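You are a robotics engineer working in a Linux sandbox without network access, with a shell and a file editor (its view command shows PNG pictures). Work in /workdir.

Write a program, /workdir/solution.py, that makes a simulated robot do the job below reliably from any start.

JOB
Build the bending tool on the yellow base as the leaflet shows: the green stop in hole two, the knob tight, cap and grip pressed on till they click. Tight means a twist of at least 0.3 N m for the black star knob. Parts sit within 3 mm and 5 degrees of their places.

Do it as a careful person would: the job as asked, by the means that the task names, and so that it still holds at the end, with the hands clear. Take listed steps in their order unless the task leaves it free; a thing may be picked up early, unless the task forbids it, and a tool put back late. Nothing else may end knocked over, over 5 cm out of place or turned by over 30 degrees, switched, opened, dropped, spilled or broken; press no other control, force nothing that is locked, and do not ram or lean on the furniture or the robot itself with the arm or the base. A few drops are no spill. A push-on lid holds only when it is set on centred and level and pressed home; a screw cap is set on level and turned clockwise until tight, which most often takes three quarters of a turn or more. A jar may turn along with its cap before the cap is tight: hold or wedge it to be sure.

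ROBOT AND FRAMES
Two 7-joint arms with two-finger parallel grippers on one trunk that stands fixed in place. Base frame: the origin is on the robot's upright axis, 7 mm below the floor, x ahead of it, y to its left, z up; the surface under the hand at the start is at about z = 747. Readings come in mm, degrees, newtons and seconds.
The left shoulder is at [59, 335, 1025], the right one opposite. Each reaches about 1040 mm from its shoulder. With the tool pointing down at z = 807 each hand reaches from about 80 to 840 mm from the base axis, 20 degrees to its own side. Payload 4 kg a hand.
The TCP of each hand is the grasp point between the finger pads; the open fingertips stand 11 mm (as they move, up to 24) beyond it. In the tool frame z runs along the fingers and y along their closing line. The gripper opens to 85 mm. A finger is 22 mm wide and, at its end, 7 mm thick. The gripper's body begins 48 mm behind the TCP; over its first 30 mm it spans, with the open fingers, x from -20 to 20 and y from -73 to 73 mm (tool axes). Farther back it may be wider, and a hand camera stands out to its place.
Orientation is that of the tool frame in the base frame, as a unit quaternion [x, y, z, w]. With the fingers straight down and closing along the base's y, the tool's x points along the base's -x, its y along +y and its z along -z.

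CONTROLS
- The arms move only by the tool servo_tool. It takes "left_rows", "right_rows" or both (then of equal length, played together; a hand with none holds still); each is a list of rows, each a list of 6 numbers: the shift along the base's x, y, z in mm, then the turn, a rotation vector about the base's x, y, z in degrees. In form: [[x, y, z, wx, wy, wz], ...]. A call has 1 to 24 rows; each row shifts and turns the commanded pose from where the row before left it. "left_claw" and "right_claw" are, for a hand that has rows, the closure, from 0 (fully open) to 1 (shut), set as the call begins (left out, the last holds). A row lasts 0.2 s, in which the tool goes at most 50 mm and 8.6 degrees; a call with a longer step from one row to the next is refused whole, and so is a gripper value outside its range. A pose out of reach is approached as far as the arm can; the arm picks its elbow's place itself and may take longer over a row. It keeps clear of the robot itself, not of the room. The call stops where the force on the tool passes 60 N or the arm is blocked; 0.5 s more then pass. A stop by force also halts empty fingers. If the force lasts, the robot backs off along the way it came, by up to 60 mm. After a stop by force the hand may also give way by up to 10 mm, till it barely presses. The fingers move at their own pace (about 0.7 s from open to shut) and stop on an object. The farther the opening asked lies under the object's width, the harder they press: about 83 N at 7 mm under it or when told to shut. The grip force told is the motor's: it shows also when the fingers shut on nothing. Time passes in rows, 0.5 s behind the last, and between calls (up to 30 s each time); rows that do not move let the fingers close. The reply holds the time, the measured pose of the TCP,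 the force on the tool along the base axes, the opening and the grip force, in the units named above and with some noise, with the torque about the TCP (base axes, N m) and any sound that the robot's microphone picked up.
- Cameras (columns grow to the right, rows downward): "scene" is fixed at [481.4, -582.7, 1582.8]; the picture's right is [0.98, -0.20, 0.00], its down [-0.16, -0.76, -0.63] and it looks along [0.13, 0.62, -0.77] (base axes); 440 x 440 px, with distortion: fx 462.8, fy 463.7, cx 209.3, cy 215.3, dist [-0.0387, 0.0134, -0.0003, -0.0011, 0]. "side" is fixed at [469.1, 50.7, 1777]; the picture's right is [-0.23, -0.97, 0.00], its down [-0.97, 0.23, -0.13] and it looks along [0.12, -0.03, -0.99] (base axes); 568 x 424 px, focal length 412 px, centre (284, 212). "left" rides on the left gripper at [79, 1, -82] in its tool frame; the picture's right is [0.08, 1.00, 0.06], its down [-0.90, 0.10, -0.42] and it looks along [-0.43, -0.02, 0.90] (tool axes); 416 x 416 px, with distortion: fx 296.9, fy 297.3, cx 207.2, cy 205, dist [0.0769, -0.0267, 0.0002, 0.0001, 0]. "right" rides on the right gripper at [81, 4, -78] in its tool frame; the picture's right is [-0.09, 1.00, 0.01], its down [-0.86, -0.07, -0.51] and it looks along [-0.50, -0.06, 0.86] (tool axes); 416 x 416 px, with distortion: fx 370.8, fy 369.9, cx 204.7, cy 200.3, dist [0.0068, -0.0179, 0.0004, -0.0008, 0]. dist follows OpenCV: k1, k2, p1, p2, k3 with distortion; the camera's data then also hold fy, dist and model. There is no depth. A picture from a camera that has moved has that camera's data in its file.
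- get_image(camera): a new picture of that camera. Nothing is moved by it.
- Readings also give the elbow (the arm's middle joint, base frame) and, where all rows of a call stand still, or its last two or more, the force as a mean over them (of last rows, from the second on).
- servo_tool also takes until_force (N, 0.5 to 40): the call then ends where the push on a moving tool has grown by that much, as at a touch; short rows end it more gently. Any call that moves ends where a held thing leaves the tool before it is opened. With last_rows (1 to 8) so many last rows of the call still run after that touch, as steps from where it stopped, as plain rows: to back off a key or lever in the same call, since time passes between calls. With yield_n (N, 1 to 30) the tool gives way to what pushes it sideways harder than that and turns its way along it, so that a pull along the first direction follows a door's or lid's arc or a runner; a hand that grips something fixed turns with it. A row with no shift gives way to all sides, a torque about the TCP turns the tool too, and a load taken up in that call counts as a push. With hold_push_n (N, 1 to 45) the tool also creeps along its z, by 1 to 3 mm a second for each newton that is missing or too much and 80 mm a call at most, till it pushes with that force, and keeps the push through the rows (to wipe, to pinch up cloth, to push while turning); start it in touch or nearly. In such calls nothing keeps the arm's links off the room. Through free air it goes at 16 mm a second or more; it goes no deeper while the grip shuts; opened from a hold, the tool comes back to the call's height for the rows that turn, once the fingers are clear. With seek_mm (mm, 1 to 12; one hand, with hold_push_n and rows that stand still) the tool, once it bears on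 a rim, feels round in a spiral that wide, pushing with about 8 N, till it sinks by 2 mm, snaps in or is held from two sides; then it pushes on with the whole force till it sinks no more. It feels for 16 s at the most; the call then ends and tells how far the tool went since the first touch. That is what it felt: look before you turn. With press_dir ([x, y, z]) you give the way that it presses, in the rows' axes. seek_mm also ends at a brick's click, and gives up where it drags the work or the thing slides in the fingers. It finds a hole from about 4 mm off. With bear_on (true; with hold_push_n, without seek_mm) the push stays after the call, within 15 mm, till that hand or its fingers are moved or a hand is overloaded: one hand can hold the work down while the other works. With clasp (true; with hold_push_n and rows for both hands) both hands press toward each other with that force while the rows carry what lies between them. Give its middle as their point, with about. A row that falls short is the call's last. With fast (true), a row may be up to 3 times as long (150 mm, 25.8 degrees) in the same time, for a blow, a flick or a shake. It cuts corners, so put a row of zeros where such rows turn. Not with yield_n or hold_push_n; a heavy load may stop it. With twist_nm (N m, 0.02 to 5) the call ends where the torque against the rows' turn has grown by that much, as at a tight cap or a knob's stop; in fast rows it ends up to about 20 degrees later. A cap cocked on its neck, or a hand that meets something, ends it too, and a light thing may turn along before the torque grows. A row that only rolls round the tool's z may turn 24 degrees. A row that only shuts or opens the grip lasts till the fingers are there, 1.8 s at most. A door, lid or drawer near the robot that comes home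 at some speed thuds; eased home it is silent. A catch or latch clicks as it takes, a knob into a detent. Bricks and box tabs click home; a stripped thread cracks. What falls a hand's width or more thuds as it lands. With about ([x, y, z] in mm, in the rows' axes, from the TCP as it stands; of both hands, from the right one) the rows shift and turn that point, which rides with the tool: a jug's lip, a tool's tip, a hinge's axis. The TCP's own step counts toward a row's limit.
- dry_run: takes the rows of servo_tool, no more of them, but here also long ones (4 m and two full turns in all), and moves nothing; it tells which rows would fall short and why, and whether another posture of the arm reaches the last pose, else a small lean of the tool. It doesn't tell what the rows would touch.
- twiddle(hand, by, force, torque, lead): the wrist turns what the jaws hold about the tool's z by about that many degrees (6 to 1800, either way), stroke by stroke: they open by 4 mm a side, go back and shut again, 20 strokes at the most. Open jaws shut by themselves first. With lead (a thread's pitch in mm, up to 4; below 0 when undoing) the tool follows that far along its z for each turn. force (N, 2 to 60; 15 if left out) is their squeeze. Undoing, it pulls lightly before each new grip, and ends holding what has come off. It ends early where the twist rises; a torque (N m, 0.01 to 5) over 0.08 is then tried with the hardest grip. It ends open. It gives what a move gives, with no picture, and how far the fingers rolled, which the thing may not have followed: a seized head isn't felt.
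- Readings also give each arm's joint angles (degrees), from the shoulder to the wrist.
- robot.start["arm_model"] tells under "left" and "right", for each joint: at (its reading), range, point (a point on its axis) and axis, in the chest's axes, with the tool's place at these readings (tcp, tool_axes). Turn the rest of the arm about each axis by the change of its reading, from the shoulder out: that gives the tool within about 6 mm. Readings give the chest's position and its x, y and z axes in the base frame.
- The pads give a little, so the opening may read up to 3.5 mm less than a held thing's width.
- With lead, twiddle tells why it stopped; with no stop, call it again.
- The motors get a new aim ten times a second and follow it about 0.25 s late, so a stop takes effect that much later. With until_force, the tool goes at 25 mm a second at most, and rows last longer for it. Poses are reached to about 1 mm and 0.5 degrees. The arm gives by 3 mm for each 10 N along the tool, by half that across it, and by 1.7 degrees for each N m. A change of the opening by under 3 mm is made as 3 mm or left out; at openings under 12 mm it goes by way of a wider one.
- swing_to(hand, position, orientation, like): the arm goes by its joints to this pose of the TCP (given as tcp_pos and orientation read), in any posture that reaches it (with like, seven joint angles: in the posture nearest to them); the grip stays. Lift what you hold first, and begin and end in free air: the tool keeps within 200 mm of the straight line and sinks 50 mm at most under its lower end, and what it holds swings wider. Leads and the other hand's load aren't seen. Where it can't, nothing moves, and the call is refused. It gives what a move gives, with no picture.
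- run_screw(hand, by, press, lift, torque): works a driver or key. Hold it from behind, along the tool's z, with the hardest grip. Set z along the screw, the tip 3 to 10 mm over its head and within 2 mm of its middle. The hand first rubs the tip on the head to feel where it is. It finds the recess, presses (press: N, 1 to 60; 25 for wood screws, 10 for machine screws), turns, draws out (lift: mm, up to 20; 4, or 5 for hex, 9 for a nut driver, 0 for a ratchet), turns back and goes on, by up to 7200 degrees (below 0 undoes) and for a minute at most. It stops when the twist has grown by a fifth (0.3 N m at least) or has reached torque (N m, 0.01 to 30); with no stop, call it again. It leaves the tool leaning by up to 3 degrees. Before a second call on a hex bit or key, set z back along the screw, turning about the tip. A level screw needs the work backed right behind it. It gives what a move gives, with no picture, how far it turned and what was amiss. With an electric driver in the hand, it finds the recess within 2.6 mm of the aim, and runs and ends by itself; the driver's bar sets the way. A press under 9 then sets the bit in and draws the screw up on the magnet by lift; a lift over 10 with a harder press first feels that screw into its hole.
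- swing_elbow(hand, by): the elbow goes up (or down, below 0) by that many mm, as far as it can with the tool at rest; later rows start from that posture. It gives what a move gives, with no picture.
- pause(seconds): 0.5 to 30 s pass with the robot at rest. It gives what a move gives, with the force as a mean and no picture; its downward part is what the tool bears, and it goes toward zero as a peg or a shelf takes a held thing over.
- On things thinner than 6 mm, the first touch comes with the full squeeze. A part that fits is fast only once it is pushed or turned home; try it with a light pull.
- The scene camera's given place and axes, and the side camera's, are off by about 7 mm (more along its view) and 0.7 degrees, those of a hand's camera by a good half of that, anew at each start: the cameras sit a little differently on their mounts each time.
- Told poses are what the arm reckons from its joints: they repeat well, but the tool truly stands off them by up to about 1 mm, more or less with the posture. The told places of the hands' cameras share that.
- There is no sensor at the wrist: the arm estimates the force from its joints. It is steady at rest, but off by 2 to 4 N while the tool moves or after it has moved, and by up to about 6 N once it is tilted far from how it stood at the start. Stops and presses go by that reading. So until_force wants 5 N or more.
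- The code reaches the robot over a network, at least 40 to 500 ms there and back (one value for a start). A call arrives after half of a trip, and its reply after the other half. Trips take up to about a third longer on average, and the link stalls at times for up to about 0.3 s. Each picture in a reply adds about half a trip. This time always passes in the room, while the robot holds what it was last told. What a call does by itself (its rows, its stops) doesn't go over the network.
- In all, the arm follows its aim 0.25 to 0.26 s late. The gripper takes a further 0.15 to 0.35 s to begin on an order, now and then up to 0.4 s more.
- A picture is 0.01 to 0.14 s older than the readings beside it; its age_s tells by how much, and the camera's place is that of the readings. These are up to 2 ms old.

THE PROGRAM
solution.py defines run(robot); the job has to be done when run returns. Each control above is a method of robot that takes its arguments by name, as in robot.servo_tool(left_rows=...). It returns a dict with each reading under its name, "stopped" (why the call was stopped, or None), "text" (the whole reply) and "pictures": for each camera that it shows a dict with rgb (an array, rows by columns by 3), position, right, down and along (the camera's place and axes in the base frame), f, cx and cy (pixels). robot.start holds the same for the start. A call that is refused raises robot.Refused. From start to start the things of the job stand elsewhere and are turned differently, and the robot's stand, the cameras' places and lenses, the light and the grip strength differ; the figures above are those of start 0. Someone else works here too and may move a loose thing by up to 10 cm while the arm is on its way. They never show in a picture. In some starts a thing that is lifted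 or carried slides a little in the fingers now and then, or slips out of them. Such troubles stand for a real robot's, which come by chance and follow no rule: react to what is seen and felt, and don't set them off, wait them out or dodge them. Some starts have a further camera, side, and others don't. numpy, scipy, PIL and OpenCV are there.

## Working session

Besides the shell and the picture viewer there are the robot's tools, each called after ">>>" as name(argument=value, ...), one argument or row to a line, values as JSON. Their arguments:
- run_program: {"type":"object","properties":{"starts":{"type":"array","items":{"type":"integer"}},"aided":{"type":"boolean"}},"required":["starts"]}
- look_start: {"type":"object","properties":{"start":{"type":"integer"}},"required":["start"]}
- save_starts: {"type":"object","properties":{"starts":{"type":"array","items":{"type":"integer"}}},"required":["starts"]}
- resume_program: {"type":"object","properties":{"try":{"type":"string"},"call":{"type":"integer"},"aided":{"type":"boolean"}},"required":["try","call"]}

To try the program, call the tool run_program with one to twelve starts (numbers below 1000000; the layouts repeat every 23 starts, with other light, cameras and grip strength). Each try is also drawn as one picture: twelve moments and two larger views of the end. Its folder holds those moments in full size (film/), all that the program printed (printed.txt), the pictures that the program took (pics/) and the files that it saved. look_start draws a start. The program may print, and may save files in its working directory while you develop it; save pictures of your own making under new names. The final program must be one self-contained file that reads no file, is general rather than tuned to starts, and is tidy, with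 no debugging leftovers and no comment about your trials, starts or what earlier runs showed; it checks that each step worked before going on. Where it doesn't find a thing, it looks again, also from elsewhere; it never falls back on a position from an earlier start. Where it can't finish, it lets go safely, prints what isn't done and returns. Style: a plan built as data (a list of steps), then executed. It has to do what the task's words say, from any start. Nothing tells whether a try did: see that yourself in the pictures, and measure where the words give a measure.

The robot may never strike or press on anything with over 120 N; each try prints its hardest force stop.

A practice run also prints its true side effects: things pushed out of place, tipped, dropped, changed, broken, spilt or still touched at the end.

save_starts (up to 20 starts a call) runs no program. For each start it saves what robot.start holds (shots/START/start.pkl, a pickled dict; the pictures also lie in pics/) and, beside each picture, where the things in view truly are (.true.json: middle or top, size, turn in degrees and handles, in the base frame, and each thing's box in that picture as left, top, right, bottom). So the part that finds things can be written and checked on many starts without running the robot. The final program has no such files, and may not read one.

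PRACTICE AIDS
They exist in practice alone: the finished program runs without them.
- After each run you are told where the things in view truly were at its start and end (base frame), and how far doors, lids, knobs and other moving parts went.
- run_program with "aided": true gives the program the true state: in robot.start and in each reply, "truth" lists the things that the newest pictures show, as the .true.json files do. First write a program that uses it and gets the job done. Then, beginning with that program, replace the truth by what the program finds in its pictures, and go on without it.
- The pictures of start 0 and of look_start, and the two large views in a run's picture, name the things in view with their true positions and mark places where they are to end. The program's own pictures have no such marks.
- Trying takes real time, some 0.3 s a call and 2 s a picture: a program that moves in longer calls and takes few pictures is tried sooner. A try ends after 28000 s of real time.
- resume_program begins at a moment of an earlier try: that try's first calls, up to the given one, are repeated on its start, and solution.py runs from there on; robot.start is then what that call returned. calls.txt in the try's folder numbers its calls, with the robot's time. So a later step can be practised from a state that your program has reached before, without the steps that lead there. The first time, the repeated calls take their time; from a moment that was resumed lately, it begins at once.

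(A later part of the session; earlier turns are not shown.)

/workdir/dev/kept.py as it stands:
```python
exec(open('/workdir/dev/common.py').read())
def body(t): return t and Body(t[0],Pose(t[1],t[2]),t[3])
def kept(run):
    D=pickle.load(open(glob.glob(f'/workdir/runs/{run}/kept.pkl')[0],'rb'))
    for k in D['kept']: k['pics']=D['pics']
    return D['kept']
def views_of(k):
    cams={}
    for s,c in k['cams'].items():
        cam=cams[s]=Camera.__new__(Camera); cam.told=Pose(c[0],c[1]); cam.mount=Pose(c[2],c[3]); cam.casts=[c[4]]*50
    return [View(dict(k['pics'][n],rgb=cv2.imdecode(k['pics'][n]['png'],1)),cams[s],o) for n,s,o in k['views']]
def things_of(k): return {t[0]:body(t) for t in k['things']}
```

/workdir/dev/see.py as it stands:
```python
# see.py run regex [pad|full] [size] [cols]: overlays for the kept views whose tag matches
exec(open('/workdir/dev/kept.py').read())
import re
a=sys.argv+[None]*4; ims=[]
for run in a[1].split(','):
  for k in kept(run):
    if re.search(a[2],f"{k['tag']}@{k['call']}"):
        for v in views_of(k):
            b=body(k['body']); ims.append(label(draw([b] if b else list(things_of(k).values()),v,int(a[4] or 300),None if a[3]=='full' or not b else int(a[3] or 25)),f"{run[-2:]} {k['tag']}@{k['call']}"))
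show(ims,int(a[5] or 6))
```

>>> run_program(
  starts=[0,1,3,4,5,6,7,8,11,12,13,14],
  aided=true,
)

```text
start 0: the program ran to its end; ended at 1369 s after 823 calls; force stops 0; side effects: none; picture: runs/025_start0/film.png
truly, at the start (base frame, mm): bar stop middle [656.0, 155.0, 781.0], turned 162.0 degrees; thrust ring middle [707.0, 258.0, 759.0], turned -24.0 degrees; bending lever middle [536.0, -74.0, 772.0], turned 124.0 degrees; forming die middle [841.0, -236.0, 759.0], turned 95.0 degrees; thick washer middle [533.0, 235.0, 758.0], turned 81.0 degrees; roller pin middle [464.0, 133.0, 770.0], turned -91.0 degrees; steel roller middle [707.0, 120.0, 757.0], turned -69.0 degrees; black star knob middle [737.0, -292.0, 759.0], turned -63.0 degrees; pin cap middle [678.0, -232.0, 754.0], turned -154.0 degrees; lever grip middle [562.0, 111.0, 760.0], turned -66.0 degrees; pin holder middle [620.0, 247.0, 755.0], turned -82.0 degrees
truly, at the end (base frame, mm): bar stop middle [669.0, 54.0, 787.0], turned 107.0 degrees; thrust ring middle [691.0, 4.0, 771.0], turned -30.0 degrees; bending lever middle [712.0, -77.0, 805.0], turned -76.0 degrees; forming die middle [692.0, 4.0, 809.0], turned 82.0 degrees; thick washer middle [692.0, 4.0, 824.0], turned 13.0 degrees; roller pin middle [704.0, -47.0, 806.0], turned -35.0 degrees; steel roller middle [704.0, -47.0, 810.0], turned -83.0 degrees; black star knob middle [692.0, 4.0, 839.0], turned -148.0 degrees; pin cap middle [704.0, -47.0, 828.0], turned -103.0 degrees; lever grip middle [734.0, -167.0, 830.0], turned -103.0 degrees; head rail middle [742.0, -661.0, 764.0], turned -86.0 degrees
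The bending tool is built.

start 1: the program ran to its end; ended at 1715 s after 873 calls; force stops 0; side effects: none; picture: runs/025_start1/film.png
truly, at the start (base frame, mm): bar stop middle [462.0, 138.0, 770.0], turned -176.0 degrees; thrust ring middle [706.0, 329.0, 748.0], turned -73.0 degrees; bending lever middle [676.0, -126.0, 761.0], turned -160.0 degrees; forming die middle [597.0, 422.0, 748.0], turned 53.0 degrees; thick washer middle [540.0, 277.0, 747.0], turned 122.0 degrees; roller pin middle [729.0, 214.0, 759.0], turned 115.0 degrees; steel roller middle [515.0, 57.0, 746.0], turned -178.0 degrees; black star knob middle [490.0, -104.0, 748.0], turned -87.0 degrees; pin cap middle [749.0, -267.0, 743.0], turned 88.0 degrees; lever grip middle [556.0, -54.0, 749.0], turned 104.0 degrees; plain baluster middle [691.0, -368.0, 827.0], turned -96.0 degrees; twisted baluster middle [749.0, -373.0, 827.0], turned -96.0 degrees; plain baluster middle [807.0, -379.0, 827.0], turned -96.0 degrees; pin holder middle [623.0, 303.0, 744.0], turned -73.0 degrees; bar stand middle [749.0, -373.0, 751.0], turned -96.0 degrees
truly, at the end (base frame, mm): bar stop middle [631.0, 105.0, 776.0], turned 102.0 degrees; thrust ring middle [651.0, 54.0, 760.0], turned -131.0 degrees; bending lever middle [668.0, -27.0, 793.0], turned -78.0 degrees; forming die middle [651.0, 54.0, 798.0], turned 173.0 degrees; thick washer middle [651.0, 55.0, 813.0], turned 133.0 degrees; roller pin middle [661.0, 4.0, 794.0], turned 22.0 degrees; steel roller middle [662.0, 3.0, 799.0], turned -179.0 degrees; black star knob middle [651.0, 54.0, 827.0], turned -15.0 degrees; pin cap middle [661.0, 3.0, 816.0], turned -177.0 degrees; lever grip middle [687.0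, -116.0, 818.0], turned -75.0 degrees; plain baluster middle [691.0, -368.0, 827.0], turned -96.0 degrees; twisted baluster middle [749.0, -373.0, 827.0], turned -96.0 degrees
the left hand was stopped (stopped in row 4 (left hand): the held thing left the tool; the commanded pose is now the measured one)
the left hand was stopped (stopped in row 6 (left hand): the held thing left the tool; the commanded pose is now the measured one)
the right hand was stopped (stopped in row 8 (right hand): the held thing left the tool; the commanded pose is now the measured one)
The bending tool is built.

start 3: the program ran to its end; ended at 1390 s after 826 calls; force stops 0; side effects: none; picture: runs/025_start3/film.png
truly, at the start (base frame, mm): bar stop middle [556.0, 263.0, 767.0], turned -123.0 degrees; thrust ring middle [786.0, 395.0, 744.0], turned 13.0 degrees; bending lever middle [567.0, -94.0, 758.0], turned 159.0 degrees; forming die middle [679.0, 30.0, 744.0], turned -95.0 degrees; thick washer middle [602.0, 387.0, 743.0], turned 84.0 degrees; roller pin middle [424.0, 379.0, 756.0], turned 6.0 degrees; steel roller middle [415.0, 269.0, 741.0], turned 100.0 degrees; black star knob middle [496.0, 30.0, 744.0], turned 123.0 degrees; pin cap middle [414.0, -165.0, 738.0], turned 125.0 degrees; lever grip middle [603.0, -6.0, 745.0], turned 118.0 degrees; pin holder middle [694.0, 391.0, 740.0], turned -88.0 degrees; plain baluster middle [597.0, -317.0, 822.0], turned -72.0 degrees; twisted baluster middle [652.0, -299.0, 822.0], turned -72.0 degrees; plain baluster middle [708.0, -282.0, 822.0], turned -72.0 degrees
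truly, at the end (base frame, mm): bar stop middle [600.0, 210.0, 773.0], turned 170.0 degrees; thrust ring middle [612.0, 154.0, 756.0], turned -112.0 degrees; bending lever middle [616.0, 67.0, 792.0], turned -87.0 degrees; forming die middle [612.0, 154.0, 796.0], turned -75.0 degrees; thick washer middle [613.0, 154.0, 812.0], turned 79.0 degrees; roller pin middle [615.0, 99.0, 793.0], turned -97.0 degrees; steel roller middle [615.0, 99.0, 797.0], turned 95.0 degrees; black star knob middle [612.0, 154.0, 828.0], turned 105.0 degrees; pin cap middle [615.0, 99.0, 816.0], turned 91.0 degrees; lever grip middle [620.0, -30.0, 818.0], turned -143.0 degrees; head rail middle [510.0, -515.0, 749.0], turned -130.0 degrees; rail rest middle [510.0, -515.0, 738.0], turned -130.0 degrees; plain baluster middle [597.0, -317.0, 822.0], turned -72.0 degrees; twisted baluster middle [652.0, -299.0, 822.0], turned -72.0 degrees
the lever cannot be made out on its post
The bending tool is built.

start 4: the program ran to its end; ended at 584 s after 324 calls; force stops 0; side effects: bn lever is still touched; picture: runs/025_start4/film.png
truly, at the start (base frame, mm): bar stop middle [695.0, 55.0, 772.0], turned -77.0 degrees; thrust ring middle [697.0, 426.0, 746.0], turned 64.0 degrees; bending lever middle [803.0, 174.0, 772.0], turned -80.0 degrees; forming die middle [532.0, -113.0, 751.0], turned 87.0 degrees; thick washer middle [541.0, 383.0, 750.0], turned 109.0 degrees; roller pin middle [596.0, 501.0, 762.0], turned 180.0 degrees; steel roller middle [496.0, 120.0, 749.0], turned 4.0 degrees; black star knob middle [510.0, 286.0, 751.0], turned -35.0 degrees; pin cap middle [645.0, -146.0, 746.0], turned 131.0 degrees; lever grip middle [556.0, 80.0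, 752.0], turned 109.0 degrees; pin holder middle [624.0, 390.0, 747.0], turned -85.0 degrees; plain baluster middle [621.0, -289.0, 830.0], turned -73.0 degrees; twisted baluster middle [676.0, -271.0, 830.0], turned -73.0 degrees; plain baluster middle [732.0, -254.0, 830.0], turned -73.0 degrees; bar stand middle [676.0, -271.0, 754.0], turned -73.0 degrees
truly, at the end (base frame, mm): bar stop middle [695.0, 55.0, 772.0], turned -77.0 degrees; thrust ring middle [635.0, 174.0, 762.0], turned -23.0 degrees; bending lever middle [647.0, 95.0, 804.0], turned -83.0 degrees; forming die middle [532.0, -113.0, 751.0], turned 87.0 degrees; thick washer middle [541.0, 383.0, 750.0], turned 109.0 degrees; roller pin middle [596.0, 501.0, 762.0], turned 180.0 degrees; steel roller middle [496.0, 120.0, 749.0], turned 4.0 degrees; black star knob middle [510.0, 286.0, 751.0], turned -35.0 degrees; pin cap middle [645.0, -146.0, 746.0], turned 131.0 degrees; lever grip middle [557.0, -18.0, 752.0], turned -150.0 degrees; lever rest middle [792.0, 144.0, 748.0], turned -87.0 degrees; bending tool leaflet middle [944.0, 170.0, 872.0], turned -81.0 degrees; pin holder middle [624.0, 390.0, 747.0], turned -85.0 degrees; plain baluster middle [732.0, -254.0, 830.0], turned -73.0 degrees; twisted baluster middle [676.0, -271.0, 830.0], turned -73.0 degrees; bar stand middle [676.0, -271.0, 754.0], turned -73.0 degrees
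the lever would not go down onto its seat
~~~~~~~~^^^^^^^^^^^^
  File "solution.py", line 1110, in seat
    carrier = self.things[step.on]
              ~~~~~~~~~~~^^^^^^^^^
KeyError: 'lever'

start 5: the program ran to its end; ended at 440 s after 217 calls; force stops 0; side effects: bn lever is still touched; picture: runs/025_start5/film.png
truly, at the start (base frame, mm): bar stop middle [696.0, 325.0, 775.0], turned 94.0 degrees; thrust ring middle [625.0, 279.0, 752.0], turned -127.0 degrees; bending lever middle [831.0, -26.0, 776.0], turned -81.0 degrees; forming die middle [646.0, -104.0, 752.0], turned 116.0 degrees; thick washer middle [445.0, 248.0, 751.0], turned 110.0 degrees; roller pin middle [492.0, 19.0, 764.0], turned -28.0 degrees; steel roller middle [720.0, 173.0, 750.0], turned -117.0 degrees; black star knob middle [736.0, -91.0, 752.0], turned -80.0 degrees; pin cap middle [688.0, -212.0, 747.0], turned -148.0 degrees; lever grip middle [465.0, -149.0, 753.0], turned 63.0 degrees; pin holder middle [535.0, 264.0, 748.0], turned -80.0 degrees; plain baluster middle [719.0, -365.0, 830.0], turned -101.0 degrees
truly, at the end (base frame, mm): bar stop middle [696.0, 325.0, 775.0], turned 94.0 degrees; thrust ring middle [647.0, 33.0, 764.0], turned -175.0 degrees; bending lever middle [373.0, 67.0, 811.0], turned 78.0 degrees; forming die middle [576.0, -217.0, 752.0], turned 139.0 degrees; thick washer middle [445.0, 248.0, 751.0], turned 110.0 degrees; roller pin middle [492.0, 19.0, 764.0], turned -28.0 degrees; steel roller middle [720.0, 173.0, 750.0], turned -117.0 degrees; black star knob middle [736.0, -91.0, 752.0], turned -80.0 degrees; pin cap middle [688.0, -212.0, 747.0], turned -148.0 degrees; lever grip middle [465.0,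 -149.0, 753.0], turned 63.0 degrees; pin holder middle [535.0, 264.0, 748.0], turned -80.0 degrees; lever rest middle [804.0, 20.0, 749.0], turned -74.0 degrees
the lever has slipped in the fingers
~~~~~~~~^^^^^^^^^^^^
  File "solution.py", line 1110, in seat
    carrier = self.things[step.on]
              ~~~~~~~~~~~^^^^^^^^^
KeyError: 'lever'

start 6: the program ran to its end; ended at 399 s after 210 calls; force stops 0; side effects: bn lever is still touched; picture: runs/025_start6/film.png
truly, at the start (base frame, mm): bar stop middle [590.0, -99.0, 772.0], turned -142.0 degrees; thrust ring middle [679.0, 322.0, 746.0], turned -75.0 degrees; bending lever middle [787.0, -15.0, 771.0], turned -86.0 degrees; forming die middle [511.0, 70.0, 751.0], turned 150.0 degrees; thick washer middle [558.0, 202.0, 750.0], turned 134.0 degrees; roller pin middle [621.0, 233.0, 765.0], turned 29.0 degrees; steel roller middle [645.0, -291.0, 749.0], turned -66.0 degrees; black star knob middle [674.0, -129.0, 751.0], turned -162.0 degrees; pin cap middle [799.0, 330.0, 746.0], turned 80.0 degrees; lever grip middle [411.0, -36.0, 752.0], turned 47.0 degrees; plain baluster middle [661.0, -397.0, 831.0], turned -62.0 degrees; pin holder middle [607.0, 269.0, 748.0], turned -36.0 degrees; twisted baluster middle [712.0, -370.0, 831.0], turned -62.0 degrees
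truly, at the end (base frame, mm): bar stop middle [590.0, -99.0, 772.0], turned -142.0 degrees; thrust ring middle [628.0, 41.0, 762.0], turned -76.0 degrees; bending lever middle [777.0, -17.0, 775.0], turned -87.0 degrees; forming die middle [511.0, 70.0, 751.0], turned 150.0 degrees; thick washer middle [558.0, 202.0, 750.0], turned 134.0 degrees; roller pin middle [621.0, 233.0, 765.0], turned 29.0 degrees; steel roller middle [645.0, -291.0, 749.0], turned -66.0 degrees; black star knob middle [669.0, -197.0, 751.0], turned -90.0 degrees; pin cap middle [799.0, 330.0, 746.0], turned 80.0 degrees; lever grip middle [411.0, -36.0, 752.0], turned 47.0 degrees; lever rest middle [752.0, -77.0, 748.0], turned -59.0 degrees; bending tool leaflet middle [943.0, 39.0, 872.0], turned -85.0 degrees; plain baluster middle [764.0, -343.0, 831.0], turned -62.0 degrees; twisted baluster middle [712.0, -370.0, 831.0], turned -62.0 degrees; bar stand middle [712.0, -370.0, 755.0], turned -62.0 degrees; plain baluster middle [661.0, -397.0, 831.0], turned -62.0 degrees
the right hand was stopped (stopped in row 24 (right hand): the arm was blocked; the commanded pose is now the measured one)
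~~~~~~~~^^^^^^^^^^^^
  File "solution.py", line 1110, in seat
    carrier = self.things[step.on]
              ~~~~~~~~~~~^^^^^^^^^
KeyError: 'lever'

start 7: the program ran to its end; ended at 445 s after 246 calls; force stops 0; side effects: bn lever is still touched; picture: runs/025_start7/film.png
truly, at the start (base frame, mm): bar stop middle [487.0, 86.0, 779.0], turned -52.0 degrees; thrust ring middle [764.0, 149.0, 756.0], turned 72.0 degrees; bending lever middle [816.0, -120.0, 780.0], turned -93.0 degrees; forming die middle [508.0, -353.0, 756.0], turned -6.0 degrees; thick washer middle [604.0, 236.0, 755.0], turned 57.0 degrees; roller pin middle [532.0, -82.0, 768.0], turned 31.0 degrees; steel roller middle [514.0, -155.0, 754.0], turned 160.0 degrees; black star knob middle [757.0, -241.0, 756.0], turned 10.0 degrees; pin cap middle [625.0, -223.0, 751.0], turned 70.0 degrees; lever grip middle [810.0, 56.0, 757.0], turned -129.0 degrees; twisted baluster middle [623.0, -515.0, 835.0], turned -53.0 degrees; plain baluster middle [670.0, -481.0, 835.0], turned -53.0 degrees; plain baluster middle [577.0, -550.0, 835.0], turned -53.0 degrees; bar stand middle [623.0, -515.0, 759.0], turned -53.0 degrees
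truly, at the end (base frame, mm): bar stop middle [487.0, 86.0, 779.0], turned -52.0 degrees; thrust ring middle [666.0, -72.0, 768.0], turned 57.0 degrees; bending lever middle [493.0, 238.0, 805.0], turned -120.0 degrees; forming die middle [508.0, -353.0, 756.0], turned -6.0 degrees; thick washer middle [604.0, 236.0, 755.0], turned 57.0 degrees; roller pin middle [532.0, -82.0, 768.0], turned 31.0 degrees; steel roller middle [514.0, -155.0, 754.0], turned 160.0 degrees; black star knob middle [757.0, -241.0, 756.0], turned 10.0 degrees; pin cap middle [556.0, -216.0, 751.0], turned -39.0 degrees; lever grip middle [810.0, 56.0, 757.0], turned -129.0 degrees; pin holder middle [684.0, 193.0, 752.0], turned -119.0 degrees
the lever has slipped in the fingers
~~~~~~~~^^^^^^^^^^^^
  File "solution.py", line 1110, in seat
    carrier = self.things[step.on]
              ~~~~~~~~~~~^^^^^^^^^
KeyError: 'lever'

start 8: the program ran to its end; ended at 728 s after 371 calls; force stops 0; side effects: bn lever is still touched; picture: runs/025_start8/film.png
truly, at the start (base frame, mm): bar stop middle [499.0, 19.0, 775.0], turned 80.0 degrees; thrust ring middle [785.0, 79.0, 754.0], turned -29.0 degrees; bending lever middle [768.0, -162.0, 776.0], turned -102.0 degrees; forming die middle [755.0, 183.0, 754.0], turned -55.0 degrees; thick washer middle [623.0, 74.0, 753.0], turned 89.0 degrees; roller pin middle [853.0, 182.0, 765.0], turned -150.0 degrees; steel roller middle [529.0, 227.0, 752.0], turned 174.0 degrees; black star knob middle [709.0, -408.0, 754.0], turned 86.0 degrees; pin cap middle [547.0, -238.0, 750.0], turned -157.0 degrees; lever grip middle [669.0, -268.0, 755.0], turned 45.0 degrees; pin holder middle [704.0, 77.0, 751.0],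 turned -88.0 degrees; plain baluster middle [590.0, -478.0, 834.0], turned -103.0 degrees
truly, at the end (base frame, mm): bar stop middle [499.0, 19.0, 775.0], turned 80.0 degrees; thrust ring middle [673.0, -122.0, 765.0], turned -36.0 degrees; bending lever middle [670.0, -201.0, 805.0], turned -93.0 degrees; forming die middle [755.0, 183.0, 754.0], turned -55.0 degrees; thick washer middle [622.0, 74.0, 753.0], turned 89.0 degrees; roller pin middle [853.0, 182.0, 765.0], turned -150.0 degrees; steel roller middle [529.0, 227.0, 752.0], turned 174.0 degrees; black star knob middle [709.0, -408.0, 754.0], turned 86.0 degrees; pin cap middle [547.0, -238.0, 750.0], turned -157.0 degrees; lever grip middle [523.0, -319.0, 755.0], turned -150.0 degrees; lever rest middle [766.0, -214.0, 751.0], turned -104.0 degrees; bending tool leaflet middle [949.0, -198.0, 876.0], turned -96.0 degrees; pin holder middle [703.0, 76.0, 751.0], turned -89.0 degrees; plain baluster middle [590.0, -478.0, 834.0], turned -103.0 degrees; twisted baluster middle [646.0, -491.0, 834.0], turned -103.0 degrees; bar stand middle [646.0, -491.0, 758.0], turned -103.0 degrees
the lever is no longer where it was
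the lever would not go down onto its seat
~~~~~~~~^^^^^^^^^^^^
  File "solution.py", line 1110, in seat
    carrier = self.things[step.on]
              ~~~~~~~~~~~^^^^^^^^^
KeyError: 'lever'

start 11: the program ran to its end; ended at 1637 s after 941 calls; force stops 0; side effects: none; picture: runs/025_start11/film.png
truly, at the start (base frame, mm): bar stop middle [579.0, 316.0, 765.0], turned 110.0 degrees; thrust ring middle [691.0, 203.0, 742.0], turned -29.0 degrees; bending lever middle [760.0, 27.0, 766.0], turned -93.0 degrees; forming die middle [535.0, -157.0, 742.0], turned -174.0 degrees; thick washer middle [511.0, 201.0, 741.0], turned 113.0 degrees; roller pin middle [569.0, 98.0, 754.0], turned 129.0 degrees; steel roller middle [674.0, -185.0, 740.0], turned -50.0 degrees; black star knob middle [510.0, 72.0, 743.0], turned -67.0 degrees; pin cap middle [589.0, -347.0, 737.0], turned -89.0 degrees; lever grip middle [734.0, -225.0, 744.0], turned 99.0 degrees; pin holder middle [601.0, 202.0, 739.0], turned -89.0 degrees; plain baluster middle [706.0, -475.0, 821.0], turned -58.0 degrees; twisted baluster middle [755.0, -445.0, 821.0], turned -58.0 degrees; plain baluster middle [805.0, -414.0, 821.0], turned -58.0 degrees; bar stand middle [755.0, -445.0, 745.0], turned -58.0 degrees
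truly, at the end (base frame, mm): bar stop middle [606.0, 35.0, 771.0], turned 121.0 degrees; thrust ring middle [623.0, -18.0, 755.0], turned -34.0 degrees; bending lever middle [636.0, -103.0, 789.0], turned -81.0 degrees; forming die middle [623.0, -18.0, 794.0], turned -150.0 degrees; thick washer middle [624.0, -18.0, 810.0], turned 150.0 degrees; roller pin middle [631.0, -71.0, 791.0], turned -147.0 degrees; steel roller middle [632.0, -71.0, 795.0], turned 88.0 degrees; black star knob middle [623.0, -18.0, 825.0], turned 130.0 degrees; pin cap middle [631.0, -71.0, 813.0], turned -64.0 degrees; lever grip middle [650.0, -196.0, 816.0], turned -175.0 degrees; plain baluster middle [706.0, -475.0, 821.0], turned -58.0 degrees; twisted baluster middle [755.0, -445.0, 821.0], turned -58.0 degrees
the left hand was stopped (stopped in row 2 (left hand): the held thing left the tool; the commanded pose is now the measured one)
the lever cannot be made out on its post
the lever cannot be made out on its post
The bending tool is built.

start 12: the program ran to its end; ended at 1639 s after 873 calls; force stops 0; side effects: none; picture: runs/025_start12/film.png
truly, at the start (base frame, mm): bar stop middle [541.0, 217.0, 771.0], turned -41.0 degrees; thrust ring middle [763.0, 115.0, 750.0], turned -88.0 degrees; bending lever middle [704.0, -250.0, 765.0], turned -104.0 degrees; forming die middle [539.0, -128.0, 750.0], turned 115.0 degrees; thick washer middle [598.0, 109.0, 749.0], turned -70.0 degrees; roller pin middle [726.0, 9.0, 761.0], turned 21.0 degrees; steel roller middle [507.0, 110.0, 748.0], turned -77.0 degrees; black star knob middle [613.0, -223.0, 750.0], turned -81.0 degrees; pin cap middle [564.0, -231.0, 745.0], turned -144.0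 degrees; lever grip middle [892.0, 152.0, 751.0], turned 143.0 degrees; plain baluster middle [530.0, -529.0, 830.0], turned -75.0 degrees; twisted baluster middle [586.0, -514.0, 830.0], turned -75.0 degrees; plain baluster middle [642.0, -499.0, 830.0], turned -75.0 degrees; bar stand middle [586.0, -514.0, 754.0], turned -75.0 degrees; lever rest middle [745.0, -288.0, 747.0], turned -100.0 degrees; pin holder middle [680.0, 112.0, 747.0], turned -88.0 degrees
truly, at the end (base frame, mm): bar stop middle [650.0, -27.0, 776.0], turned -47.0 degrees; thrust ring middle [649.0, -78.0, 761.0], turned -105.0 degrees; bending lever middle [635.0, -156.0, 793.0], turned -101.0 degrees; forming die middle [649.0, -79.0, 797.0], turned -171.0 degrees; thick washer middle [649.0, -78.0, 812.0], turned -35.0 degrees; roller pin middle [640.0, -127.0, 794.0], turned 96.0 degrees; steel roller middle [640.0, -127.0, 798.0], turned -26.0 degrees; black star knob middle [649.0, -79.0, 826.0], turned -142.0 degrees; pin cap middle [640.0, -127.0, 815.0], turned -57.0 degrees; lever grip middle [619.0, -241.0, 817.0], turned 173.0 degrees; plain baluster middle [530.0, -529.0, 830.0], turned -75.0 degrees; twisted baluster middle [586.0, -514.0, 830.0], turned -75.0 degrees; plain baluster middle [642.0, -499.0, 830.0], turned -75.0 degrees; bar stand middle [586.0, -514.0, 754.0], turned -75.0 degrees; head rail middle [428.0, -739.0, 757.0], turned -66.0 degrees; rail rest middle [428.0, -739.0, 746.0], turned -67.0 degrees
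the right hand was stopped (stopped in row 7 (right hand): the held thing left the tool; the commanded pose is now the measured one)
the lever cannot be made out on its post
The bending tool is built.

start 13: the program ran to its end; ended at 1180 s after 862 calls; force stops 0; side effects: none; picture: runs/025_start13/film.png
truly, at the start (base frame, mm): bar stop middle [436.0, 211.0, 781.0], turned -106.0 degrees; thrust ring middle [740.0, 67.0, 760.0], turned -136.0 degrees; bending lever middle [788.0, -118.0, 782.0], turned -98.0 degrees; forming die middle [513.0, -23.0, 760.0], turned -142.0 degrees; thick washer middle [623.0, 189.0, 759.0], turned 53.0 degrees; roller pin middle [714.0, 330.0, 771.0], turned 115.0 degrees; steel roller middle [403.0, -75.0, 758.0], turned 44.0 degrees; black star knob middle [813.0, 104.0, 760.0], turned -80.0 degrees; pin cap middle [573.0, -205.0, 756.0], turned 56.0 degrees; lever grip middle [636.0, -233.0, 761.0], turned 103.0 degrees; plain baluster middle [500.0, -381.0, 840.0], turned -101.0 degrees; twisted baluster middle [557.0, -393.0, 840.0], turned -101.0 degrees; plain baluster middle [614.0, -404.0, 840.0], turned -101.0 degrees; pin holder middle [682.0, 128.0, 757.0], turned -136.0 degrees
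truly, at the end (base frame, mm): bar stop middle [436.0, 211.0, 781.0], turned -106.0 degrees; thrust ring middle [635.0, -28.0, 772.0], turned -168.0 degrees; bending lever middle [625.0, -109.0, 812.0], turned -97.0 degrees; forming die middle [513.0, -23.0, 760.0], turned -142.0 degrees; thick washer middle [623.0, 189.0, 759.0], turned 53.0 degrees; roller pin middle [714.0, 330.0, 771.0], turned 115.0 degrees; steel roller middle [403.0, -75.0, 758.0], turned 44.0 degrees; black star knob middle [813.0, 104.0, 760.0], turned -80.0 degrees; pin cap middle [573.0, -205.0, 756.0], turned 56.0 degrees; lever grip middle [612.0, -269.0, 761.0], turned -90.0 degrees; plain baluster middle [500.0, -381.0, 840.0], turned -101.0 degrees; plain baluster middle [614.0, -404.0, 840.0], turned -101.0 degrees; head rail middle [426.0, -733.0, 767.0], turned -101.0 degrees; rail rest middle [426.0, -733.0, 756.0], turned -101.0 degrees; bar stand middle [557.0, -393.0, 764.0], turned -101.0 degrees; foot rail middle [608.0, -729.0, 762.0], turned -96.0 degrees
the lever would not go down onto its seat
the lever was not found
the lever was not found
the lever was not found
the lever was not found
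Not done: fit the lever, fit the die, fit the washer, screw the knob, fit the pin, fit the roller, press the cap, press the grip, fit the stop, straighten the lever

start 14: the program ran to its end; ended at 485 s after 284 calls; force stops 0; side effects: bn lever is still touched; picture: runs/025_start14/film.png
truly, at the start (base frame, mm): bar stop middle [471.0, 226.0, 767.0], turned 102.0 degrees; thrust ring middle [762.0, 174.0, 744.0], turned -95.0 degrees; bending lever middle [757.0, -77.0, 768.0], turned -96.0 degrees; forming die middle [465.0, 9.0, 744.0], turned 159.0 degrees; thick washer middle [578.0, 163.0, 743.0], turned -87.0 degrees; roller pin middle [727.0, 98.0, 756.0], turned -129.0 degrees; steel roller middle [471.0, -162.0, 742.0], turned 28.0 degrees; black star knob middle [647.0, 289.0, 744.0], turned -179.0 degrees; pin cap middle [415.0, -255.0, 739.0], turned -22.0 degrees; lever grip middle [667.0, -182.0, 745.0], turned -76.0 degrees; plain baluster middle [580.0, -399.0, 823.0], turned -104.0 degrees; twisted baluster middle [636.0, -413.0, 823.0], turned -104.0 degrees; pin holder middle [670.0, 168.0, 741.0], turned -87.0 degrees; plain baluster middle [693.0, -427.0, 823.0], turned -104.0 degrees; bar stand middle [636.0, -413.0, 747.0], turned -104.0 degrees
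truly, at the end (base frame, mm): bar stop middle [471.0, 226.0, 767.0], turned 102.0 degrees; thrust ring middle [624.0, -40.0, 757.0], turned 155.0 degrees; bending lever middle [623.0, -129.0, 825.0], turned -91.0 degrees; forming die middle [465.0, 9.0, 744.0], turned 159.0 degrees; thick washer middle [578.0, 163.0, 743.0], turned -87.0 degrees; roller pin middle [727.0, 98.0, 756.0], turned -129.0 degrees; steel roller middle [471.0, -162.0, 742.0], turned 28.0 degrees; black star knob middle [647.0, 289.0, 744.0], turned -179.0 degrees; pin cap middle [415.0, -255.0, 739.0], turned -22.0 degrees; lever grip middle [521.0, -245.0, 745.0], turned 90.0 degrees; lever rest middle [772.0, -87.0, 741.0], turned -93.0 degrees; plain baluster middle [580.0, -399.0, 823.0], turned -104.0 degrees; twisted baluster middle [636.0, -413.0, 823.0], turned -104.0 degrees; bending tool leaflet middle [926.0, -50.0, 864.0], turned -91.0 degrees; bar stand middle [636.0, -413.0, 747.0], turned -104.0 degrees; pin holder middle [670.0, 168.0, 741.0], turned -87.0 degrees
the lever would not go down onto its seat
~~~~~~~~^^^^^^^^^^^^
  File "solution.py", line 1110, in seat
    carrier = self.things[step.on]
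              ~~~~~~~~~~~^^^^^^^^^
KeyError: 'lever'
```

```bash
cd /workdir && for s in 4 8 13 14; do echo "## $s"; W=150 ./lg 025_start$s 0 9999 | tac | sed '/ fit lever/q' | tac | grep -v "poke [2-9]\|poke 1[0-9]" | head -12; done; for s in 5 6 7; do echo "## $s"; ./lg 025_start$s 0 9999 | sed -n '/aside lever/,/SETB/p'; done
```

```text
## 4
220 fit lever right cost 0.81 pick yaw 121 slant 25 [517. 40. 16. 38. 99.] place [635. 174. 766.] yaw 97 slant 20 [688. 23. 4. 64. 69.]
222 parked left [-23.1 17.8 12.6 82.6 -4.1 80.4 5.7]
227 track 45 [0.84 -0.65 0.] 0.05 0.69 err [0.2 -0.1 -0.8] tilt 5
230 track 15 [-0.32 -0.08 0.] -0.01 0.63 err [-0.1 -0.2 -0.8] tilt 5
234 shut -0.06 35.90 35.63 76.0 [0.02 -0.28 0.] 0.59 err [1. -0.5 -0.8] tilt 5
237 hold -0.13 -0.05 0.64 35.90 err [-0.5 -0.1 -0.1] tilt 5
240 hold -0.12 -0.05 0.60 35.90 err [-0.5 0.7 0.5] tilt 1
240 sight [0.46 -0.52 0.4] 0.75 1.00
243 hold -0.15 -0.05 0.59 35.90 err [-0.7 0.2 0.1] tilt 1
243 sight [0.46 -0.5 0.34] 0.73 0.98
245 poke 0 39.32 [0.5 -0.53 39.32] [-0.2 0.7 -2.5]
248 poke 1 30.62 [1.2 -2.33 30.62] [-1.1 -2.4 -1.6]
## 8
267 fit lever right cost 0.15 pick yaw 60 slant 5 [496. 46. 23. 37. 15.] place [674. -121. 769.] yaw 85 slant 0 [632. 34. 17. 63. 61.]
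272 track 45 [-0.2 -0.06 0.] -0.08 0.77 err [-0. 0.6 -0.7] tilt 5
275 track 15 [0.19 -0.17 0.] -0.04 0.64 err [0.1 0.5 -0.7] tilt 5
279 shut 0.38 34.80 34.99 49.0 [0.32 -0.47 0.] 0.68 err [0.3 0.1 -0.7] tilt 5
282 hold 0.00 -0.07 0.78 34.80 err [0.1 -0.2 -0.] tilt 5
287 hold -0.01 -0.07 0.75 34.80 err [-0.7 0.1 0.2] tilt 0
287 sight [-0.18 -0.48 0.47] 0.68 0.87
290 hold -0.02 -0.07 0.75 34.80 err [0.1 0.2 0.] tilt 0
290 sight [-0.02 -0.25 0.38] 0.65 0.87
292 poke 0 29.23 [-0.27 -1.12 29.23] [-1. -0.5 -3.1]
295 poke 1 18.23 [0.93 -0.42 18.23] [0.5 -1.5 -3.4]
370 SETBACK the lever would not go down onto its seat
## 13
197 fit lever right cost 1.52 pick yaw 86 slant 29 [681. 22. 14. 55. 85.] place [636. -28. 776.] yaw 80 slant 30 [545. 41. 22. 37. 87.]
203 track 45 [0.51 -0.63 0.] -0.12 0.72 err [-1.9 1.2 -1.9] tilt 6
206 track 15 [0.11 -0.03 0.] -0.03 0.69 err [-1.9 1.2 -1.9] tilt 6
210 shut -0.21 36.80 36.26 41.5 [0.58 -0.34 0.] 0.67 err [-2.5 0.9 -1.9] tilt 6
213 hold -0.14 -0.08 0.66 36.80 err [-0.8 -2.5 1.4] tilt 6
218 hold -0.23 -0.08 0.61 36.80 err [0.1 -2.1 1.9] tilt 13
218 sight [0.01 -0.11 0.48] 0.72 0.98
221 hold -0.25 -0.08 0.62 36.80 err [-0.5 -2.3 1.1] tilt 13
221 sight [-0.11 -0.36 0.51] 0.77 0.95
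223 poke 0 26.28 [-3.48 -2.08 26.28] [-6.1 -7. 6.9]
226 poke 1 26.98 [-3.98 -0.98 26.98] [-0.2 -0.6 -1.]
301 SETBACK the lever would not go down onto its seat
## 14
179 fit lever right cost 1.14 pick yaw 84 slant 30 [687. 19. 16. 59. 83.] place [625. -40. 761.] yaw 89 slant 30 [565. 38. 21. 45. 97.]
184 track 45 [-0.13 -0.03 0.] 0.06 0.64 err [-0.1 -0.1 0.7] tilt 0
187 track 15 [0.1 -0.34 0.] 0.07 0.54 err [0.1 -0.4 0.7] tilt 0
191 shut 0.23 39.20 39.22 38.0 [0.15 0.29 0.] 0.49 err [0.3 -0.1 0.7] tilt 0
194 hold 0.03 -0.01 0.46 39.20 err [-0.3 0.5 -0.3] tilt 0
199 hold -0.28 -0.01 0.42 39.20 err [-0.2 0. -0.6] tilt 1
199 sight [0.14 -0.32 0.6] 0.62 0.95
202 hold -0.00 -0.01 0.40 39.20 err [0.2 0.1 -0.] tilt 1
202 sight [0.33 -0.55 0.93] 0.62 0.95
205 poke 0 22.69 [-0.17 0.42 22.69] [-2.9 -0.8 -5.3]
208 poke 1 25.09 [0.03 0.52 25.09] [-4.1 -1.2 -3.]
283 SETBACK the lever would not go down onto its seat
## 5
195 aside lever inf right cost 3.20 pick yaw 9 slant 25 [683. 23. 24. 45. -18.] place [392. -23. 741.] yaw 178 slant 24 [697. 19. 1. 90. 128.]
200 track 45 [0.77 -0.09 0.] -0.22 0.58 err [0.3 -0.5 -1.1] tilt 0
203 track 15 [1.34 0.54 -0.] -0.64 0.53 err [0.7 -0.1 -1.1] tilt 0
207 shut -0.39 12.20 12.46 93.7 [0.5 0.19 -0.] 0.49 err [0.9 0.1 -1.1] tilt 0
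210 hold -1.10 0.01 0.50 12.20 err [0.5 -0.6 0.8] tilt 0
216 hold -0.17 0.01 0.17 11.90 err [-18.5 -2.5 -8.1] tilt 5
216 SETBACK the lever has slipped in the fingers
## 6
195 aside lever inf right cost 2.23 pick yaw 4 slant 25 [641. 29. 36. 40. -39.] place [446. -139. 741.] yaw 58 slant 24 [490. 43. 17. 29. 75.]
200 track 45 [-1.15 0.63 0.] 0.35 0.52 err [-2.1 2.1 -1.5] tilt 1
203 track 15 [-0.17 0.25 -0.] -0.17 0.56 err [-2.5 2.4 -1.5] tilt 1
207 shut -0.05 11.00 11.36 53.8 [0.74 0.1 0.] 0.67 err [-2. 2.5 -1.5] tilt 1
208 !! stopped stopped in row 10 (right hand): the arm was blocked
209 !! stopped stopped in row 24 (right hand): the arm was blocked
209 SETBACK the right hand was stopped (stopped in row 24 (right hand): the arm was blocked)
## 7
193 aside lever inf right cost 2.17 pick yaw -3 slant 25 [631. 31. 34. 38. -36.] place [537. 315. 745.] yaw -32 slant 24 [596. 34. 48. 59. -124.]
198 track 45 [0.03 -0.1 0.] 0.17 0.57 err [-0.2 -0. -0.7] tilt 0
201 track 15 [0.49 0.06 0.] -0.13 0.55 err [0.1 0. -0.7] tilt 0
205 shut -0.37 12.50 12.47 34.1 [0.8 -0.25 -0.] 0.51 err [0.5 -0.2 -0.7] tilt 0
208 hold -1.16 0.01 0.53 12.50 err [0.5 -0.3 -0.2] tilt 1
214 hold -0.98 0.01 0.59 12.50 err [0.5 -0.3 -0.1] tilt 4
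230 locate lever [538.19 316.35 745.07] [0.73 1.14 -1.43] 0.76 [0.79] err [0.6 0.8 0.2] tilt 5
230 fit lever right cost 0.24 pick yaw 60 slant 15 [656. 27. 17. 50. -1.] place [666. -72. 773.] yaw 87 slant 10 [621. 36. 6. 58. 69.]
235 track 45 [0.08 -0.35 0.] 0.03 0.65 err [0.8 0.4 0.2] tilt 5
238 track 15 [0.16 -0.11 0.] -0.02 0.58 err [0.9 0.3 0.2] tilt 5
242 shut -0.02 39.40 39.06 33.9 [0.38 -0.5 0.] 0.59 err [0. -0. 0.2] tilt 5
245 hold -0.62 -0.07 0.16 39.40 err [3.9 0.5 -9.8] tilt 25
245 SETBACK the lever has slipped in the fingers
```

```bash
cd /workdir && python dev/see.py 025_start13,025_start6,025_start5,025_start7 '(shut|hold)_lever@(210|218|207|216|245)|locate_lever@19[57]' full 300 6; ./lg 025_start13 185 200;  ./lg 025_start6 185 196
```

```text
186 locate grip [646.74 -268.97 761.8] [0.35 -1.02 0.44] 0.76 [0.68] err [0. 0. 0.8] tilt 90
197 locate lever [799.71 -38.09 748.29] [-1.03 0.55 -0.62] 0.49 [0.64] err [-2.3 1.8 -1.9] tilt 6
197 fit lever right cost 1.52 pick yaw 86 slant 29 [681. 22. 14. 55. 85.] place [636. -28. 776.] yaw 80 slant 30 [545. 41. 22. 37. 87.]
185 locate stop [589.02 -97.83 739.28] [-0.18 0.4 0.52] 0.55 [0.72] err [-1. 1.2 -0.5] tilt 0
195 locate lever [780.8 64.44 739.02] [-0.52 0.63 -0.62] 0.67 [0.79] err [-1.4 1.5 -1.5] tilt 1
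195 aside lever inf right cost 2.23 pick yaw 4 slant 25 [641. 29. 36. 40. -39.] place [446. -139. 741.] yaw 58 slant 24 [490. 43. 17. 29. 75.]
 File "solution.py", line 1685, in run
 try: _run(Spy(robot))
 ~~~~^^^^^^^^^^^^
 File "solution.py", line 1628, in run
 if not job.insist(job.carry_out, step):
 ~~~~~~~~~~^^^^^^^^^^^^^^^^^^^^^
 File "solution.py", line 1620, in insist
 self.recover()
 ~~~~~~~~~~~~^^
 File "solution.py", line 1597, in recover
 self.attempt(self.lay_down_load)
 ~~~~~~~~~~~~^^^^^^^^^^^^^^^^^^^^
 File "solution.py", line 1609, in attempt
 action(*arguments)
 ~~~~~~^^^^^^^^^^^^
 File "solution.py", line 1582, in lay_down_load
 targets = [place.pose @ Pose(R=turn(spin * UP)) for place in itertools.islice(places, 60)
 ~~~~~~~~~~~~~~~~^^^^^^^^^^^^
 File "solution.py", line 1343, in free_places
 taken = cells_under(self.others(name) + [self.seated(step) for step in PLAN])
 ~~~~~~~~~~~^^^^^^
 File "solution.py", line 1116, in seated
 return Body(step.part, self.seat(step, lift), self.base.scale)
 ~~~~~~~~~^^^^^^^^^^^^
 File "solution.py", line 1110, in seat
 carrier = self.things[step.on]
 ~~~~~~~~~~~^^^^^^^^^
KeyError: 'lever'
```

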